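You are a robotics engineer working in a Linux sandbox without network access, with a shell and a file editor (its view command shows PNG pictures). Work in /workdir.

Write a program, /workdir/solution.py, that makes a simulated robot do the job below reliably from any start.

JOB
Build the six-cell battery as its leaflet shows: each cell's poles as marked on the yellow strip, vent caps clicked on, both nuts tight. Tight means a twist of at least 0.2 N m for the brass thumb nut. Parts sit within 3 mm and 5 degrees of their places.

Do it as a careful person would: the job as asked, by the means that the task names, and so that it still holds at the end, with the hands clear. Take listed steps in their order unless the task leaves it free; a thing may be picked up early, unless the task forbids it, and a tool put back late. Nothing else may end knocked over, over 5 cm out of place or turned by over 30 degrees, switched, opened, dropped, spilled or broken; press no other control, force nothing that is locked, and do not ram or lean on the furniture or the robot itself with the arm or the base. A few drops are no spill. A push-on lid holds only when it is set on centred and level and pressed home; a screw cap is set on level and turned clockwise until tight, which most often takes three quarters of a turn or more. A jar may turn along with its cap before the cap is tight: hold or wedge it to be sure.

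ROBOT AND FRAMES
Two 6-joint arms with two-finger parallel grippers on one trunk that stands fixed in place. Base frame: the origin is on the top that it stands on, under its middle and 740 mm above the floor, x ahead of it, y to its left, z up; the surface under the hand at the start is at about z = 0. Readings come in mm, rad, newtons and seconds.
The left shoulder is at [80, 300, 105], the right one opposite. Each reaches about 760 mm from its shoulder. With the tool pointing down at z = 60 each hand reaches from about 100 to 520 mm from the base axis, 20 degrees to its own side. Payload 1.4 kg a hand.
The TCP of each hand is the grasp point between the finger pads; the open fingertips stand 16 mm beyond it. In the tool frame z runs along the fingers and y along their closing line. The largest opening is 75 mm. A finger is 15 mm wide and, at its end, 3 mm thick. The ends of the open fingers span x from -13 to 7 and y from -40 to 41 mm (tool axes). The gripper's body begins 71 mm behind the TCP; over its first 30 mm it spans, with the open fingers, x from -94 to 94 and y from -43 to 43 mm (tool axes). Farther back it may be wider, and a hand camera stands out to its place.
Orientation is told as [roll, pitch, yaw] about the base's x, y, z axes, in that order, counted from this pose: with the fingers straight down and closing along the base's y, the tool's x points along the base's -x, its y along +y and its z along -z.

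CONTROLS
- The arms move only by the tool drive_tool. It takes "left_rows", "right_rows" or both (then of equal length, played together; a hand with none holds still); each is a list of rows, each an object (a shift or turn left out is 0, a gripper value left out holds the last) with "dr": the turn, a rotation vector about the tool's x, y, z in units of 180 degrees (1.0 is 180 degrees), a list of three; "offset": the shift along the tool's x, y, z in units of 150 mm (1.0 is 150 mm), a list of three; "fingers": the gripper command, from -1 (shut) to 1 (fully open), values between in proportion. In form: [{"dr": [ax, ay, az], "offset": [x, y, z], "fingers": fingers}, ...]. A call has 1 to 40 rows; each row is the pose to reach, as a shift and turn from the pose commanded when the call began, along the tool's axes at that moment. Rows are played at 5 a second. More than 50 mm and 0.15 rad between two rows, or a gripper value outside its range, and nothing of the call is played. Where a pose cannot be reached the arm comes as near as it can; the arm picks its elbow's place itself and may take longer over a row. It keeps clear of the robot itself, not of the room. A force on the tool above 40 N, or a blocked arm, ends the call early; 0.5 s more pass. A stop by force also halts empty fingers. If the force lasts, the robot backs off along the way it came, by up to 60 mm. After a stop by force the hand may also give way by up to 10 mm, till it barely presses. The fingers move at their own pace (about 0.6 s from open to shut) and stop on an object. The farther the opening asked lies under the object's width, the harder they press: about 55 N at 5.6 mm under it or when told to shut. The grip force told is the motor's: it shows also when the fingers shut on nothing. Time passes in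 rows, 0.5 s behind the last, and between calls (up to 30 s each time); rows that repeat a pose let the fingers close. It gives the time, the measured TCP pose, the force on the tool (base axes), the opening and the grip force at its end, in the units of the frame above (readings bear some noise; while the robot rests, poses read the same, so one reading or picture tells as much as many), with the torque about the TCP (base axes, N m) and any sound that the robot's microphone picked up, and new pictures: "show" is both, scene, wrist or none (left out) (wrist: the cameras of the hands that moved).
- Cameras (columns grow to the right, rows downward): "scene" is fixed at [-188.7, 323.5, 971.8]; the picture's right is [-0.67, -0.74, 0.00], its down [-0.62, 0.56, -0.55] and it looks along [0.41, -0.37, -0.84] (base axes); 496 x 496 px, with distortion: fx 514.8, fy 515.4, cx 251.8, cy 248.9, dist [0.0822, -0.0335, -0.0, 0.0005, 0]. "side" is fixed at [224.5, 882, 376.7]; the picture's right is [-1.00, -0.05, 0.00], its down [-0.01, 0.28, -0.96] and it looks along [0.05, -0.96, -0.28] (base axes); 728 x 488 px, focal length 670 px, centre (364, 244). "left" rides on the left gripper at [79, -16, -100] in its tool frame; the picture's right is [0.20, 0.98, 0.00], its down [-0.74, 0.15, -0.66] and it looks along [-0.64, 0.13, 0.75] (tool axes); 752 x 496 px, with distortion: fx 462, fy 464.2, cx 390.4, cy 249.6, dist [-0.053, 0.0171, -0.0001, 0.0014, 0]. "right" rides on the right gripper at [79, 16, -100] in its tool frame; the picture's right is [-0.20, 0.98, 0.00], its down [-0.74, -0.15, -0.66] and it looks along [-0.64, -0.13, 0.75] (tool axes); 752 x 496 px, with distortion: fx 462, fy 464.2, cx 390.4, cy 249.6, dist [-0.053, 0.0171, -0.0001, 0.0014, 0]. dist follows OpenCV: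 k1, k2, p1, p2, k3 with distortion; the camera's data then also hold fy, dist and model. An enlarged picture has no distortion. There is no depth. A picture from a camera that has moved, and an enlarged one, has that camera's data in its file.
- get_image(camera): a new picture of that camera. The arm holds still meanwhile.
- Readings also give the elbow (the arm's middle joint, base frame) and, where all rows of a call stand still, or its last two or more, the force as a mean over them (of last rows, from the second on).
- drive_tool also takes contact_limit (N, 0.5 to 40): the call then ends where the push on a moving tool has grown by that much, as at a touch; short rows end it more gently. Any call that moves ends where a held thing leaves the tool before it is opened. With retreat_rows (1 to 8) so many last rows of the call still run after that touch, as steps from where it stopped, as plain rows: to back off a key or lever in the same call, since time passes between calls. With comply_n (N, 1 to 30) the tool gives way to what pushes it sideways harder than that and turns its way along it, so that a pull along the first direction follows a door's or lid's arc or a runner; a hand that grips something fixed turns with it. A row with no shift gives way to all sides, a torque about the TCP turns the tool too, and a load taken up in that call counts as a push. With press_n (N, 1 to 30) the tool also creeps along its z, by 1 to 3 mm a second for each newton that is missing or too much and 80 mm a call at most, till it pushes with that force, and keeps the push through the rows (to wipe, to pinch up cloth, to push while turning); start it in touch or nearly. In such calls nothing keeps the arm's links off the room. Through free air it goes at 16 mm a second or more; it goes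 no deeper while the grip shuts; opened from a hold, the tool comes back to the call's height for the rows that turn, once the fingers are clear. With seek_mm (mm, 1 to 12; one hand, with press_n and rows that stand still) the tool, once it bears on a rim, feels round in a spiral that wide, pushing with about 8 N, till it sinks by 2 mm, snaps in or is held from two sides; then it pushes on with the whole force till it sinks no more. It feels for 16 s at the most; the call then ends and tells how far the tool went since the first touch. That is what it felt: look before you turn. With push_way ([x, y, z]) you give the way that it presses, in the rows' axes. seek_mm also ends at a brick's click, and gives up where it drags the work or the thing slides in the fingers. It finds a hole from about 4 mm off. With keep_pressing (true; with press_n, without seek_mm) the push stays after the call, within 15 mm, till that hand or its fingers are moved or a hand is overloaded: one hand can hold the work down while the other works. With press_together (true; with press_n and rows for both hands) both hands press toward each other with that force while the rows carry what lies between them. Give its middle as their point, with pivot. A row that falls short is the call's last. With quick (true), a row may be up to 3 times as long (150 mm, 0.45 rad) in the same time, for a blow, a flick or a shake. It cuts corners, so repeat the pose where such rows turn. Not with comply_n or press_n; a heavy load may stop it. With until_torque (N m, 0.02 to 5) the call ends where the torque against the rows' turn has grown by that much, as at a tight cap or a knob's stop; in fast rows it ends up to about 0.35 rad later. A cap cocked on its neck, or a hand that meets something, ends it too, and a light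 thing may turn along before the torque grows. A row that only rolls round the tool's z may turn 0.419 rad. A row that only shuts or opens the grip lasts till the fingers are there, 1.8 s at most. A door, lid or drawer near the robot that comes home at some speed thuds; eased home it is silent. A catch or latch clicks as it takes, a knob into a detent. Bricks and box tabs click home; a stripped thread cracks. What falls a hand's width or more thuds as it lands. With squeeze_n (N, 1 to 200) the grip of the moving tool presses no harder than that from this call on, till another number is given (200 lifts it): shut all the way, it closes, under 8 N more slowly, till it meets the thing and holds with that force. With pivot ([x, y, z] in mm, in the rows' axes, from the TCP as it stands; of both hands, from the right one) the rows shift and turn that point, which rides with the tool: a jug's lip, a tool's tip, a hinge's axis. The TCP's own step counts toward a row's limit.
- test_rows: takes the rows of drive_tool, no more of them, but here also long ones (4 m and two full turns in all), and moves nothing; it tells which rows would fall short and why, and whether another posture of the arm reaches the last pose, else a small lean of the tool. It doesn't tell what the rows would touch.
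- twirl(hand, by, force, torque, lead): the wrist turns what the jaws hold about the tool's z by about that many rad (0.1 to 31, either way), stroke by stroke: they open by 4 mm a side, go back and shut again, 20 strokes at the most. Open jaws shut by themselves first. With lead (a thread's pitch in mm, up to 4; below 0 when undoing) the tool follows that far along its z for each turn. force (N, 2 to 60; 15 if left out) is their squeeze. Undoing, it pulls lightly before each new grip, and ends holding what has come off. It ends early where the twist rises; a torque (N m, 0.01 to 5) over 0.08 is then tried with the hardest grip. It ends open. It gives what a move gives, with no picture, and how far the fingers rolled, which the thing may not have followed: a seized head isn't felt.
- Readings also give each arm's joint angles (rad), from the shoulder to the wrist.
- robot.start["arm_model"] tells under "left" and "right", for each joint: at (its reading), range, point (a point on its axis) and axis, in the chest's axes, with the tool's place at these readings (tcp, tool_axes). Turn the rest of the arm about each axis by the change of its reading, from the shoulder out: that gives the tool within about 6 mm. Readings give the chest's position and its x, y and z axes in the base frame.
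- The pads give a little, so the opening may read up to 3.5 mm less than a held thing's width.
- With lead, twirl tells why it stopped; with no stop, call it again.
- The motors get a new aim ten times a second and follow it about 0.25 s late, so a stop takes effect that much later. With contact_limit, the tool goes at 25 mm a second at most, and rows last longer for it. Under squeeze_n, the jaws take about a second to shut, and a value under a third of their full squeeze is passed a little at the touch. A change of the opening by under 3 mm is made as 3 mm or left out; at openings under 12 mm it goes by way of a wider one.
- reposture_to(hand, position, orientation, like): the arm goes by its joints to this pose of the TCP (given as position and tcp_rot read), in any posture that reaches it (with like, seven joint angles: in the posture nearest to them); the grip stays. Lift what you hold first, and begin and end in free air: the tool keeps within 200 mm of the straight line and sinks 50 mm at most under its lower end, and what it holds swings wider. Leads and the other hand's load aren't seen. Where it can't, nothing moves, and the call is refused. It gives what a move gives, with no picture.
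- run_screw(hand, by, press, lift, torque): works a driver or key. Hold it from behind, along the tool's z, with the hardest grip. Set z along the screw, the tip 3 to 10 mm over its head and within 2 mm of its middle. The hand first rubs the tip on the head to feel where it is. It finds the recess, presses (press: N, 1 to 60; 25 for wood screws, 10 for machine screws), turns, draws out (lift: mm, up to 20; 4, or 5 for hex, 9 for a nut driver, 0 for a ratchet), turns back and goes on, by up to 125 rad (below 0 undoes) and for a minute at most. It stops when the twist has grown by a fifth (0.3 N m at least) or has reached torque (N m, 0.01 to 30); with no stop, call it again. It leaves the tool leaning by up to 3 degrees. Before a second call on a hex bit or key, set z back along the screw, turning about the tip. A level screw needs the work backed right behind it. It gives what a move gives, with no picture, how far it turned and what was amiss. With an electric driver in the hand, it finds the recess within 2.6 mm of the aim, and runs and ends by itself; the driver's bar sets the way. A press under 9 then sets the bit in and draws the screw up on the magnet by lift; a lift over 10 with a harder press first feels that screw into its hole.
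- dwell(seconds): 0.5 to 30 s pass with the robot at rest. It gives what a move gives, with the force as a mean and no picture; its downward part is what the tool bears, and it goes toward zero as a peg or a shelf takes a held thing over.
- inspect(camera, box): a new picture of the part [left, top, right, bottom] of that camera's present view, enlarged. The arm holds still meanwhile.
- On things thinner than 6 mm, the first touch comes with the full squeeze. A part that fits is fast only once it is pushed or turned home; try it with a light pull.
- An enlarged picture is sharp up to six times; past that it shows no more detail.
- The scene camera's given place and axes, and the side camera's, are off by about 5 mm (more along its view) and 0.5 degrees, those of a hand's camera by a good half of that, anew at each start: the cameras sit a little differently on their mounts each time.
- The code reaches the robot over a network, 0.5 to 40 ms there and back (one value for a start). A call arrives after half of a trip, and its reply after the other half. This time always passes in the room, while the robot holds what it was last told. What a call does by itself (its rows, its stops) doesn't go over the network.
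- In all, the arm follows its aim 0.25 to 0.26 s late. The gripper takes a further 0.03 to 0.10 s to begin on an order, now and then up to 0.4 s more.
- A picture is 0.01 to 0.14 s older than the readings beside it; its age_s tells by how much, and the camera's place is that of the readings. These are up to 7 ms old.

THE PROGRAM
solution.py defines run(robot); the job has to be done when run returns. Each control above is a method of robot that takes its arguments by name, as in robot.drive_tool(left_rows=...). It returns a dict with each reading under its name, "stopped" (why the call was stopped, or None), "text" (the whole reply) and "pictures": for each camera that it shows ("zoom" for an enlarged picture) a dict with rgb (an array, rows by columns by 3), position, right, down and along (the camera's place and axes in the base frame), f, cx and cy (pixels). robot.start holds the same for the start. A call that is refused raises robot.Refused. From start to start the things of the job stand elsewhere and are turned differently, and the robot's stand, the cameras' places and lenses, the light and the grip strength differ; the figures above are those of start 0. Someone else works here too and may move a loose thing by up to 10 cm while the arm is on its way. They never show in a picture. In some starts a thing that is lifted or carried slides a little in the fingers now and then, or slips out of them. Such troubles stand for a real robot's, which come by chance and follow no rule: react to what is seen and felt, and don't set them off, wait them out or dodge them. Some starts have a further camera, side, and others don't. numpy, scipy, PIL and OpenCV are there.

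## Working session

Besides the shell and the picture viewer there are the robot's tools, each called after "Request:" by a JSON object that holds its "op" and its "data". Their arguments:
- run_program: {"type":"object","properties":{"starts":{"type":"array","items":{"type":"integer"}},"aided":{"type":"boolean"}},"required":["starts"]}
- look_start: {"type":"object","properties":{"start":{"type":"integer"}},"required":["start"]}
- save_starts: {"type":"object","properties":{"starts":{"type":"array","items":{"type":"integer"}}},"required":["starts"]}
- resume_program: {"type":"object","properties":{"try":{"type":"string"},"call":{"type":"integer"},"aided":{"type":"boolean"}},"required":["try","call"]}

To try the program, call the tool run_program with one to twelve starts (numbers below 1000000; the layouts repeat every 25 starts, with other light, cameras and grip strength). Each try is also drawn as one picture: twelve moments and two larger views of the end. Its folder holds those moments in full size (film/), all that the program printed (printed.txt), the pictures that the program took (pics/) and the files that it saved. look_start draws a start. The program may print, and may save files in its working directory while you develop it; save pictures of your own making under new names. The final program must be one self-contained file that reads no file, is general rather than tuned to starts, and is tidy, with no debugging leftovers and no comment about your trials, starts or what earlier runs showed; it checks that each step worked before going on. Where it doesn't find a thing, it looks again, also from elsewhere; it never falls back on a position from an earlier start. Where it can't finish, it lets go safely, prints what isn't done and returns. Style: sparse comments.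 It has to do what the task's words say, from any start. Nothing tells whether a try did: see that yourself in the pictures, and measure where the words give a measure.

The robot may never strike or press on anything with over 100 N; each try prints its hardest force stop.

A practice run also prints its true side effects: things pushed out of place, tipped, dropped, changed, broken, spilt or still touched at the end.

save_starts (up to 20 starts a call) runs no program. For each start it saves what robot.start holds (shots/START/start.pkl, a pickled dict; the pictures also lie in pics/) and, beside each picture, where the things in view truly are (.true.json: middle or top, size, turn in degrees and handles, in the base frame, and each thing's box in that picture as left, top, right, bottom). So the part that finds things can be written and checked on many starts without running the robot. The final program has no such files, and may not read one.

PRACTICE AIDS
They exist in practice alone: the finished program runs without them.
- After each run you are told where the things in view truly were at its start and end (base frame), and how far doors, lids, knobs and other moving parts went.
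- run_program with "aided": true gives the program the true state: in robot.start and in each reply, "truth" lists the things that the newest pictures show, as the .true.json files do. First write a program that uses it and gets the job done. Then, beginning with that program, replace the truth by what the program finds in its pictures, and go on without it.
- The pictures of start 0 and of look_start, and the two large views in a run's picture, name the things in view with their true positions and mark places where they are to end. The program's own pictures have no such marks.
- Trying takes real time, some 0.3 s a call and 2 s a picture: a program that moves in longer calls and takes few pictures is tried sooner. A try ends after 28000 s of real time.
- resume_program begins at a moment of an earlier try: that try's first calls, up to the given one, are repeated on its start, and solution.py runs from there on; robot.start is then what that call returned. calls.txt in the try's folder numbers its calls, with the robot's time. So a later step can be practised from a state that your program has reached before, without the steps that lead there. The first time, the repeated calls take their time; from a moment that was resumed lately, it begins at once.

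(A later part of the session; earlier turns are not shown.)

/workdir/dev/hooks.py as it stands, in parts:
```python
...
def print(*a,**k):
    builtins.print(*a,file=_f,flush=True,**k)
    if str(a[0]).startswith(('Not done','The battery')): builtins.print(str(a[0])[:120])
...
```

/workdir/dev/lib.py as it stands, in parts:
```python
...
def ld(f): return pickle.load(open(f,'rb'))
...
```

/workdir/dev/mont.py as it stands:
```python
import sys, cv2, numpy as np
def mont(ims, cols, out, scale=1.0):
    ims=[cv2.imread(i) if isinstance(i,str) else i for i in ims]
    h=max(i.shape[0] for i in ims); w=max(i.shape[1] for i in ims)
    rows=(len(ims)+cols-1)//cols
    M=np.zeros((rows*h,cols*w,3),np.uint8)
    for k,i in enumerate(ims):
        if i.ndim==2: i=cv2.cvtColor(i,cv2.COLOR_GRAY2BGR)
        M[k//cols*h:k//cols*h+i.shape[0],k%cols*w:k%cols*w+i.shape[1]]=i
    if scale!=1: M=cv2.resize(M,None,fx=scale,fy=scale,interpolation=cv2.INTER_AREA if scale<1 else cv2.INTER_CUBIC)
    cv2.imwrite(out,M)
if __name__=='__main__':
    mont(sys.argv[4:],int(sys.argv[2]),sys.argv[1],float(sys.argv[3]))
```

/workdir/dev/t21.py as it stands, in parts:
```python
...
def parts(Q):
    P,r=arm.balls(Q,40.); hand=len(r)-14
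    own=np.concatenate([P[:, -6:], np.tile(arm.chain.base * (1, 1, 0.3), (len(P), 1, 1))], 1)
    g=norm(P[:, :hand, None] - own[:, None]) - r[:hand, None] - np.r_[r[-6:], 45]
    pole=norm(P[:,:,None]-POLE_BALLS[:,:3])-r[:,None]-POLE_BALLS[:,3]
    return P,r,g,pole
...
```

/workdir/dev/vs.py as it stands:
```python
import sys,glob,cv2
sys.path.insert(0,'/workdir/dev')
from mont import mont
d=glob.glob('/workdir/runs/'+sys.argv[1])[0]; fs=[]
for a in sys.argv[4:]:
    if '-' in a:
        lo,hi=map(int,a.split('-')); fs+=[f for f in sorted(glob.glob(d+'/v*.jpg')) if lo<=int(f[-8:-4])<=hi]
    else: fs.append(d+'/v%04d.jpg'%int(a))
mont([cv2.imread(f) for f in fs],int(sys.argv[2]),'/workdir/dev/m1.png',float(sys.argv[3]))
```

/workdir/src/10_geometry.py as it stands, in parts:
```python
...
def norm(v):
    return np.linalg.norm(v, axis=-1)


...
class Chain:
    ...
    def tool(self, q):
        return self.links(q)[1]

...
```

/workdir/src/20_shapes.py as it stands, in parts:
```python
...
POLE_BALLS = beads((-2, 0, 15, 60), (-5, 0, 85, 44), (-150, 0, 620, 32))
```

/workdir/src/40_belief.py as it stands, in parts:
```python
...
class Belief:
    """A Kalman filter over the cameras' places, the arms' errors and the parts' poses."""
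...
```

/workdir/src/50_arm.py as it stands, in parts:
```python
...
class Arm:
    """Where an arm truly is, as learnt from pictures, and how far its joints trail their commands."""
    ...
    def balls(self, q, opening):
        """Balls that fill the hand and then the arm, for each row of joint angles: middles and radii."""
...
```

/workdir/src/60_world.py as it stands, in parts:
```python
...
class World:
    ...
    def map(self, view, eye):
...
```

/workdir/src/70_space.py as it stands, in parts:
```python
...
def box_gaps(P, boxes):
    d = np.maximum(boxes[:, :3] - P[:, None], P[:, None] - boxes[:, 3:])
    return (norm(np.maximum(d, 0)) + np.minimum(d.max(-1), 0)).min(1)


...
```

```bash
cd /workdir/dev; export OMP_NUM_THREADS=1; cat >> t21.py <<'E'
P,r,g,pole=parts(S); a=g.min((1,2)); b=pole.min((1,2))
k=np.nonzero((a>7)&(b>0))[0]; print(len(k))
for i in k[np.argsort(-a[k])][:45]:
    j=np.unravel_index(g[i].argmin(),g[i].shape); T=arm.chain.tool(S[i])
    fore=(norm(P[i,:86,None]-P[i,88:94])-r[:86,None]-r[88:94]); jf=np.unravel_index(fore.argmin(),fore.shape)
    print(S[i],'%.0f'%a[i],tuple(map(int,j)),'pole %.0f'%b[i],'tcp',(T[:3,3]-arm.chain.base*(1,1,0)).round(),'fore %.0f'%fore.min(),tuple(map(int,jf)))
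E
python3 t21.py | tail -46
```

```text
122
[-1.4  -0.35  2.36  1.18 -0.13 -0.59] 42 (41, 0) pole 178 tcp [  25. -127.   63.] fore -26 (78, 5)
[-1.51 -0.16  2.41  1.17 -0.4  -1.44] 42 (41, 0) pole 227 tcp [ -17. -134.   25.] fore -24 (78, 5)
[ 2.04 -0.19  2.38  1.2  -0.41 -1.21] 40 (41, 0) pole 1 tcp [-34. 128.  39.] fore -24 (78, 5)
[-1.33 -0.4   2.5   1.02  1.08  1.34] 39 (85, 0) pole 164 tcp [ 159. -119.   86.] fore -11 (78, 5)
[ 1.23 -0.17  2.31  1.42  0.02 -1.84] 37 (55, 0) pole 8 tcp [ -1. 137.  60.] fore -27 (78, 5)
[ 1.95 -0.28  2.36  1.33 -0.39 -1.77] 37 (41, 0) pole 6 tcp [-26. 133.  53.] fore -24 (78, 5)
[-1.05 -0.1   2.29  1.29 -0.07 -0.51] 36 (38, 0) pole 233 tcp [ 64. -90.  60.] fore -27 (78, 5)
[-1.51 -0.28  2.35  1.26 -0.07 -1.19] 36 (41, 0) pole 197 tcp [  37. -128.   60.] fore -27 (78, 5)
[ 1.11 -0.24  2.42  1.24  0.28 -1.16] 36 (62, 0) pole 64 tcp [-26. 139.  62.] fore -25 (78, 5)
[ 1.1  -0.37  2.58  1.09 -0.96 -1.39] 36 (72, 0) pole 128 tcp [151.  51.  51.] fore -14 (78, 5)
[ 1.96 -0.3   2.41  1.13  0.01  0.8 ] 35 (9, 0) pole 1 tcp [-20. 130.  46.] fore -27 (78, 5)
[1.44 0.14 2.22 0.98 0.06 0.14] 35 (85, 0) pole 6 tcp [ 21. 181.   8.] fore -27 (78, 5)
[-0.72 -0.16  2.51  1.23 -0.82 -1.97] 34 (72, 0) pole 228 tcp [  26. -147.   32.] fore -17 (78, 5)
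[-1.28 -0.12  2.66  0.96 -0.94  1.87] 34 (67, 0) pole 233 tcp [-113. -179.   65.] fore -14 (78, 5)
[ 1.42 -0.49  2.64  0.93 -0.6   1.61] 34 (67, 0) pole 74 tcp [150. 125.  67.] fore -21 (78, 5)
[-0.82 -0.13  2.42  1.17 -0.04  1.03] 32 (9, 0) pole 231 tcp [  45. -113.   31.] fore -27 (78, 5)
[-1.47 -0.43  2.5   1.1   1.03  1.4 ] 32 (85, 0) pole 160 tcp [ 134. -129.   84.] fore -12 (78, 5)
[ 1.21 -0.11  2.38  1.23 -0.32 -1.19] 31 (41, 0) pole 84 tcp [ 53. 103.  33.] fore -25 (78, 5)
[ 1.11 -0.18  2.49  1.01  0.46 -0.3 ] 31 (85, 1) pole 72 tcp [-27. 140.  37.] fore -23 (78, 5)
[-1.17 -0.08  2.5   1.23 -0.64  1.21] 30 (67, 0) pole 233 tcp [ -81. -149.   72.] fore -20 (78, 5)
[ 1.28 -0.17  2.58  1.07  0.74 -0.58] 30 (72, 0) pole 57 tcp [-99. 123.  66.] fore -18 (78, 5)
[-0.59 -0.39  2.67  0.97 -0.79  1.56] 30 (67, 0) pole 183 tcp [  23. -195.   77.] fore -17 (78, 5)
[-1.85 -0.19  2.6   1.11  0.91  1.68] 30 (75, 0) pole 225 tcp [  72. -130.   25.] fore -15 (78, 5)
[-1.03 -0.31  2.38  1.33  0.16  1.68] 29 (30, 0) pole 187 tcp [  50. -116.   53.] fore -26 (78, 5)
[ 1.14 -0.35  2.36  1.33  0.34  1.51] 28 (9, 0) pole 93 tcp [ 40. 121.  64.] fore -25 (78, 5)
[-1.3  -0.1   2.58  1.16  0.73 -1.01] 27 (68, 0) pole 233 tcp [156. -47.  70.] fore -19 (78, 5)
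[-2.01 -0.13  2.43  1.27  0.04  1.71] 27 (31, 0) pole 230 tcp [-81. -86.  25.] fore -27 (78, 5)
[-1.37 -0.24  2.5   1.24 -0.7  -1.81] 26 (72, 0) pole 207 tcp [ -49. -126.   34.] fore -19 (78, 5)
[-1.7  -0.18  2.52  1.17  0.37 -1.36] 25 (64, 0) pole 225 tcp [  86. -117.   42.] fore -24 (78, 5)
[ 1.25 -0.42  2.42  1.3   0.2   1.74] 25 (30, 0) pole 93 tcp [ 50. 119.  55.] fore -26 (78, 5)
[ 1.87 -0.47  2.4   1.36 -0.24 -1.98] 25 (63, 0) pole 39 tcp [-39. 127.  66.] fore -26 (78, 5)
[ 1.46 -0.41  2.35  1.28 -0.12 -0.55] 25 (39, 0) pole 70 tcp [ 10. 107.  76.] fore -26 (78, 5)
[-2.1  -0.09  2.48  1.19  0.53 -0.39] 25 (41, 0) pole 229 tcp [  43. -121.   58.] fore -22 (78, 5)
[ 0.23 -0.07  2.62  1.01  0.68 -0.3 ] 25 (72, 0) pole 118 tcp [ 42. 127.  37.] fore -20 (78, 5)
[ 1.21 -0.38  2.36  1.33 -0.11 -1.32] 24 (41, 0) pole 74 tcp [ 18. 119.  69.] fore -27 (78, 5)
[-1.14 -0.39  2.37  1.26 -0.1  -0.75] 24 (40, 0) pole 165 tcp [ 60. -98.  70.] fore -27 (78, 5)
[-0.8  -0.19  2.38  1.35 -0.37 -1.6 ] 23 (41, 0) pole 220 tcp [ 64. -93.  45.] fore -24 (78, 5)
[-1.55 -0.43  2.38  1.25 -0.14 -0.46] 23 (85, 1) pole 164 tcp [  -2. -108.   72.] fore -26 (78, 5)
[ 1.41 -0.49  2.44  1.16 -0.04  0.67] 22 (9, 0) pole 82 tcp [ 53. 112.  64.] fore -27 (78, 5)
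[ 1.03 -0.34  2.63  1.17  0.95  1.78] 22 (75, 0) pole 72 tcp [-43. 143.  40.] fore -14 (78, 5)
[-0.57 -0.25  2.51  1.16 -0.22  1.08] 22 (75, 0) pole 211 tcp [  44. -117.   38.] fore -26 (78, 5)
[-0.52 -0.22  2.41  1.24 -0.17  0.82] 22 (9, 0) pole 218 tcp [  59. -102.   55.] fore -26 (78, 5)
[ 0.05 -0.05  2.72  0.98  0.75 -0.86] 22 (72, 0) pole 122 tcp [ 55. 141.  40.] fore -18 (78, 5)
[-1.76 -0.15  2.48  1.2  -0.12  1.73] 22 (67, 0) pole 232 tcp [ -84. -104.   21.] fore -27 (78, 5)
[-1.7  -0.78  2.66  1.07 -0.9  -1.36] 21 (72, 0) pole 110 tcp [-117. -103.   66.] fore -15 (78, 5)
```

```bash
cd /workdir/dev; export OMP_NUM_THREADS=1; cat > t22.py <<'E'
from lib import *
from scipy.optimize import minimize
S,OK=ld('self.pkl'); OK=OK[::3]
start=ld('../shots/1/start.pkl'); B=Belief(); arm=Arm(B,start,'right'); print(arm.chain.base)
def pre(Q):
    P,r=arm.balls(Q,40.); hand=len(r)-14
    g=(norm(P[:, :hand, None] - P[:,None,-6:]) - r[:hand, None] - r[-6:]).min((1,2))
    pole=(norm(P[:,:,None]-POLE_BALLS[:,:3])-r[:,None]-POLE_BALLS[:,3]).min((1,2))
    return P[:,:hand]-arm.chain.base*(1,1,0),r[:hand],g,pole
A,Bk=pre(S),pre(OK)
def gap(x,D):
    P,r,g,pole=D
    boxes=np.array([[x[0],-x[2],-50,x[1],x[2],x[3]],[x[4],-x[6],-50,x[5],x[6],x[7]]])
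    b=(box_gaps(P.reshape(-1,3),boxes).reshape(len(P),-1)-r).min(1)
    return np.array([b,g-x[8],pole+18])
def cost(x): return np.abs(gap(x,A).min(0)).clip(0,15).mean()+3*np.maximum(-gap(x,Bk).min(0),0).mean()
best=None
for x0 in ([-40,40,100,25,-35,35,35,70,0],[-60,60,110,45,-35,35,60,70,0]):
    r=minimize(cost,np.array(x0,float),method='Powell',options=dict(maxfev=500,xtol=.5,ftol=.01)); print(r.x,r.fun)
    G=gap(r.x,A)
    for k in range(3): m=G.argmin(0)==k; print(k,m.sum(),np.percentile(G[k,m],[0,5,25,50,75,95,99,100]))
E
time python3 t22.py
```

```text
[  60. -300.  105.]
[-36.32  37.73 108.85  53.72 -35.    41.59  37.78  70.    -1.  ] 3.923891407409548
0 136 [-25.77  -8.33  -3.57  -0.61   3.07   7.69   9.33  11.44]
1 636 [-10.6   -6.65  -2.95   0.12   3.05   8.04  10.59  15.99]
2 170 [-20.13 -10.2   -5.08  -0.68   3.88   9.21  14.45  23.77]
[-45.46  37.94 103.04  57.33  86.37  35.76  60.3   71.04  -1.05] 3.9012364095581327
0 147 [-25.98  -9.48  -3.76  -0.22   3.49   8.15   9.14   9.76]
1 627 [-10.55  -6.64  -2.93   0.1    3.04   7.53  10.21  16.04]
2 168 [-20.13 -10.22  -5.12  -0.7    3.87   9.23  14.47  23.77]
real	0m34.747s
user	0m32.880s
sys	0m1.651s
```

View /workdir/start0/pics/000_scene.png

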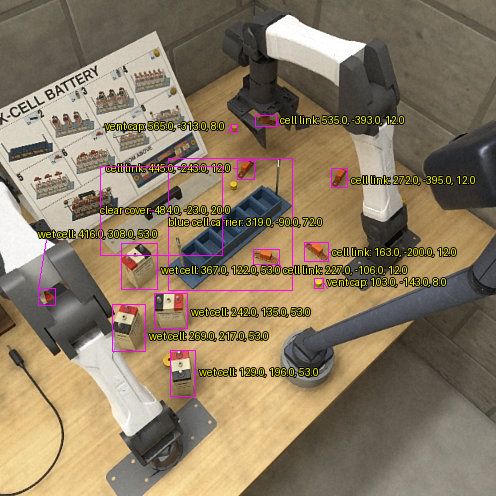

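```bash
cd /workdir; sed -n 75,124p runs/023_start0/log.txt | cut -c1-200; python3 dev/vs.py 023_start0 3 0.6 96-118
```

```text
ADVANCE 88 t=137 cpu=18 ['cell 1'] scales [-2.7  3.8 18.   3.4 -0.8  7.9  1. ]
  choose 88-88 0.2s cost 7.4 right cell at [496. 227.] -> ['cell 1']
   look 91 W cel=72 cel=64
   look 93 W cel=74 cel!0
   settle 93 1 [-2.   1.8 -4.1 -0.1  0.7 -0.1] -> [-0.1  0.1  0.5 -0.4  0.  -0.6] True
   settle 95 0 [ 1.  -0.9  0.   0.2 -0.2 -0.5] -> [ 1.  -0.9  0.   0.2 -0.2 -0.5] True
  hold 96-96 0.0s w 51.6 q [ 0.9   1.02  0.81  0.3  -0.09 -0.1 ]
   look 98 W cel=68
  take 88-98 0.8s w 51.6 in hand [67.27  0.5  42.  ] [-0.86 -0.   -0.51]
   forget cover [497.55 -29.26   0.01]
   look 100 W cel=78 car=54 cov!28 cel!0 cel!0 cel=57 cel=58 cov!22
   look 102 W car!17 cel=68 cel!0 cel!0
Trying again: the place of cell 1 is not where it was
RECOVER 102 166.7 [('right', array([ 339., -204.,  128.]), 51.6)]
   look 106 W cel=80 car!0 cel=56 cel=56 cel!0 cel!0 nut!38
ADVANCE 106 t=171 cpu=21 ['cell 1'] scales [-2.7  3.8 18.   3.6 -0.7  7.8  1. ]
   look 108 W cel=81 car=52 cel!0 cel!0 cel=61 cel!41 cel!0 cov!18
   look 110 W car!17 cel=80 cel!0 cel!0
Trying again: the place of cell 1 is not where it was
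RECOVER 110 178.4 [('right', array([ 338., -204.,  130.]), 51.6)]
   forget nut [191.26 189.04  -0.  ]
   look 114 W cel=82 car!0 cel=51 cel!0 cel=49 cel!0 nut!32
ADVANCE 114 t=182 cpu=22 ['cell 1'] scales [-2.7  4.  18.   3.6 -0.7  7.9  1. ]
   look 116 W car=52 cel=82 cel=62 cel!38 cel!0 cel=45 nut=44
   look 118 W cel=62 cel=57 cel!0
   forget cell [430.29 301.88   0.01]
   look 124 W cel!16 cel!18 cel!10 nut!15
  check 122-124 0.5s a free spot off [0. 0. 0. 0.] rel [0. 0. 0.]
ADVANCE 124 t=198 cpu=24 ['cell 1'] scales [-2.7  4.2 17.9  3.5 -0.7  8.   1. ]
  choose 124-124 0.2s cost 5.7 right cell at [160.   0.] -> ['cell 1']
   found nut [191. 187.] -0 0.94 call 126
   look 126 W car=85 cel=79 cel=93 cel=75 cel=73 nut=79 cel!23 cov!12 cov!17 cov!30 lin=50 cap!35 nut=94 nut!27 nut!17 nut!26
   look 128 W car=75 cel=79 cel=76 cel=63
   settle 128 0 [-0.9 -1.8 -1.8 -0.8  0.1 -0.3] -> [-0.9 -1.8 -1.8 -0.8  0.1 -0.3] True
   settle 129 1 [-0.8 -1.9 -2.4 -0.3  0.3 -0.1] -> [ 0.6  0.4  0.5  0.2 -0.1  0.3] True
  hold 131-131 0.0s w 51.6 q [1.24 0.11 1.85 0.97 0.16 0.38]
   found cell [430. 302.] -20 0.71 call 133
   look 133 W car=83 cel=62 cel=76 cel=70 cov!29 cov!15 lin=46 nut!22 nut!16 nut!32
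  take 124-133 3.2s w 51.6 in hand [18.73 -0.01 81.96] [-0.26  0.   -0.97]
   look 135 W car=83 cel=77 cel=81 cel=81 lin=80 lin=91 lin=87 cov!20 nut!18 nut!24
   look 137 W car=69 cel=66 cel=97 cel=85
   settle 137 2 [-0.3 -0.6 -3.6  0.3 -0.8  0. ] -> [ 0.2 -0.4  0.3  0.1 -0.1 -0.2] True
   look 140 W car=68 cel=66 cel=87 cel=83
   settle 140 0 [ 0.2  0.   0.4  0.1 -0.1 -0.1] -> [ 0.2  0.   0.4  0.1 -0.1 -0.1] True
   look 143 W car=61 cel=73 cel=80 cel=85
  insert 137-143 0.5s cell 1 True off [1.07 0.64 0.3  0.01] rel [-0.54 -0.93  0.64] F [ 0.8 -0.9  2.3] q [0.33 0.05 1.89 1.16 0.31 1.26]
   look 147 W car=72 cel=87 cel=84 cel=85
  check 146-148 0.2s cell 1 off [0.7  0.4  0.28 0.  ] rel [-0.35  0.6   0.4 ]
ADVANCE 148 t=235 cpu=29 ['cell 2', 'cell 4', 'cell 6'] scales [-2.4  4.5 18.3  4.4 -0.6  9.   1. ]
  choose 148-148 0.3s cost 2.4 left cell at [430. 302.] -> ['cell 2', 'cell 4', 'cell 6']
```

View /workdir/dev/m1.png

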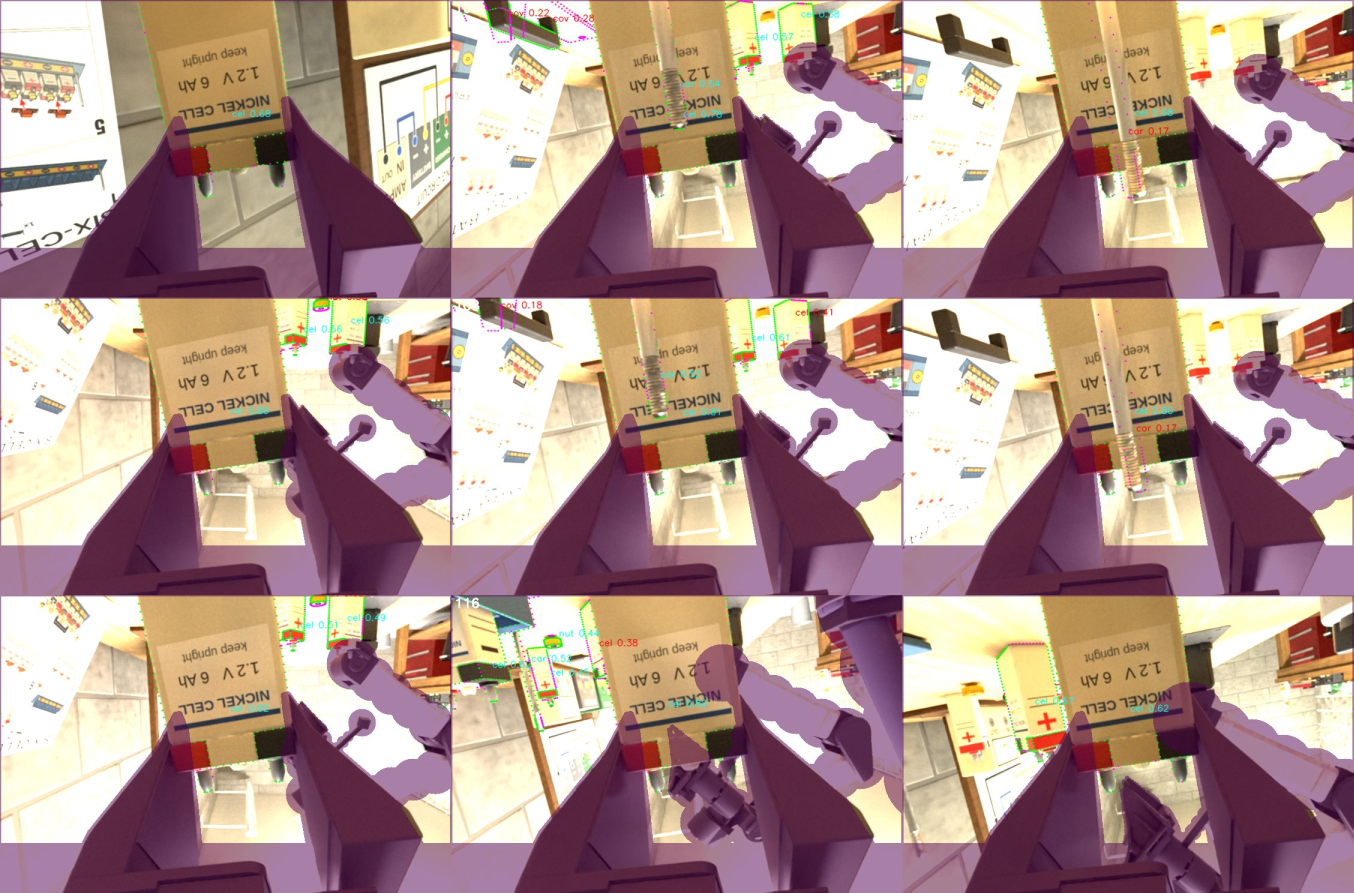

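```bash
cd /workdir/dev; cat > t23.py <<'E'
from lib import *
for r in sys.argv[1:]:
    L=ld('../runs/'+r+'/log.pkl')
    for a in ('left','right'):
        s=np.array([d['sag'] for d in L if d['arm']==a and not d['held']]); b=np.array([d['band'] for d in L if d['arm']==a])
        print(r,a,len(s),(abs(s).max(0)*1000).round(),(np.percentile(abs(s),90,axis=0)*1000).round(),'band',(b.max(0)*1000).round())
E
python3 t23.py 021_start4 023_start0 023_start1 023_start2 023_start3; cat ed.py; cp -r ../src ../bak/src_c
```

```text
021_start4 left 148 [ 6.  7. 11.  5.  3.  3.] [2. 5. 9. 2. 3. 2.] band [ 5. 17. 15. 15. 12. 12.]
021_start4 right 195 [5. 5. 4. 6. 5. 5.] [5. 2. 3. 2. 5. 4.] band [ 4. 23. 17. 12. 13. 10.]
023_start0 left 98 [ 5. 11.  5.  7.  5.  3.] [4. 9. 3. 6. 5. 2.] band [ 6. 23. 19. 15. 18. 13.]
023_start0 right 189 [ 62. 307.  52. 250. 126.  10.] [ 59. 300.  45. 239. 123.   5.] band [14. 30. 30. 30. 30. 22.]
023_start1 left 60 [ 2. 18.  8. 10.  3.  3.] [ 2. 13.  5.  8.  2.  2.] band [ 7. 25. 14. 15. 12. 10.]
023_start1 right 225 [ 70. 136.  44.  51.  73.   8.] [ 54. 115.  37.  44.  54.   6.] band [13. 30. 21. 29. 30. 12.]
023_start2 left 56 [5. 8. 5. 7. 4. 3.] [3. 7. 4. 5. 4. 3.] band [ 6. 16. 17. 13. 14. 12.]
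023_start2 right 240 [5. 9. 9. 7. 6. 6.] [3. 5. 6. 4. 3. 3.] band [ 8. 19. 17. 18. 13. 13.]
023_start3 left 160 [ 6. 12. 11.  5.  4.  6.] [3. 7. 7. 3. 3. 3.] band [ 7. 19. 18. 15. 15. 13.]
023_start3 right 147 [8. 8. 7. 5. 5. 7.] [5. 5. 5. 3. 3. 3.] band [10. 16. 18. 17. 13. 15.]
def sub(f,a,b,n=1):
    f='/workdir/'+f; s=open(f).read(); assert a in s,(f,a); open(f,'w').write(s.replace(a,b,n))
def cut(f,a,b,new=''):
    f='/workdir/'+f; s=open(f).read(); i=s.index(a); j=len(s) if b is None else s.index(b,i+1); open(f,'w').write(s[:i]+new+s[j:])
```

```bash
cd /workdir; grep -h -A8 "STOP" runs/023_start2/log.txt runs/023_start3/log.txt | cut -c1-200; python3 dev/vs.py 023_start2 3 0.6 39-60
```

```text
   STOP 41 stopped in row 6 (right hand): the held thing left the tool; the commanded pose is now the measured one
Trying again: the right arm was stopped: stopped in row 6 (right hand): the held thing left the tool; the commanded pose is now the measured one
RECOVER 41 71.0 [('right', array([253., -68., 190.]), 0.0)]
   forget cell [256.35 -65.29 105.37]
   forget cell [345.36   7.66   0.01]
   look 47 W car=85 cov=77 cel!9 cel=76 cel!22 lin!22 lin!27 nut!16 nut!26
ADVANCE 47 t=76 cpu=16 ['cell 1', 'cell 3', 'cell 5'] scales [ 2.1 -1.4 15.5 -1.8 -1.6  2.6  0.3]
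  choose 47-47 0.3s cost 1.5 right cell at [ 242. -188.] -> ['cell 1', 'cell 3', 'cell 5']
   found link [ 515. -437.] 62 0.88 call 49
--
   STOP 130 stopped in row 6 (left hand): the held thing left the tool; the commanded pose is now the measured one
Trying again: the left arm was stopped: stopped in row 6 (left hand): the held thing left the tool; the commanded pose is now the measured one
RECOVER 130 197.5 [('left', array([413., 253., 193.]), 0.0)]
   forget cell [417.19 252.36 107.7 ]
   forget cell [477.2  167.43  -0.01]
   look 134 W cel!11
ADVANCE 136 t=203 cpu=25 ['cell 2', 'cell 4', 'cell 6'] scales [-1.1  3.3 15.8  5.8  0.2  7.6  0.4]
  choose 136-136 0.2s cost 2.0 left cell at [121. -12.] -> ['cell 2', 'cell 4', 'cell 6']
   look 138 W car=75 cel=83 cel=77 cov=53 cel=79 lin=82 lin=84 nut!34
```

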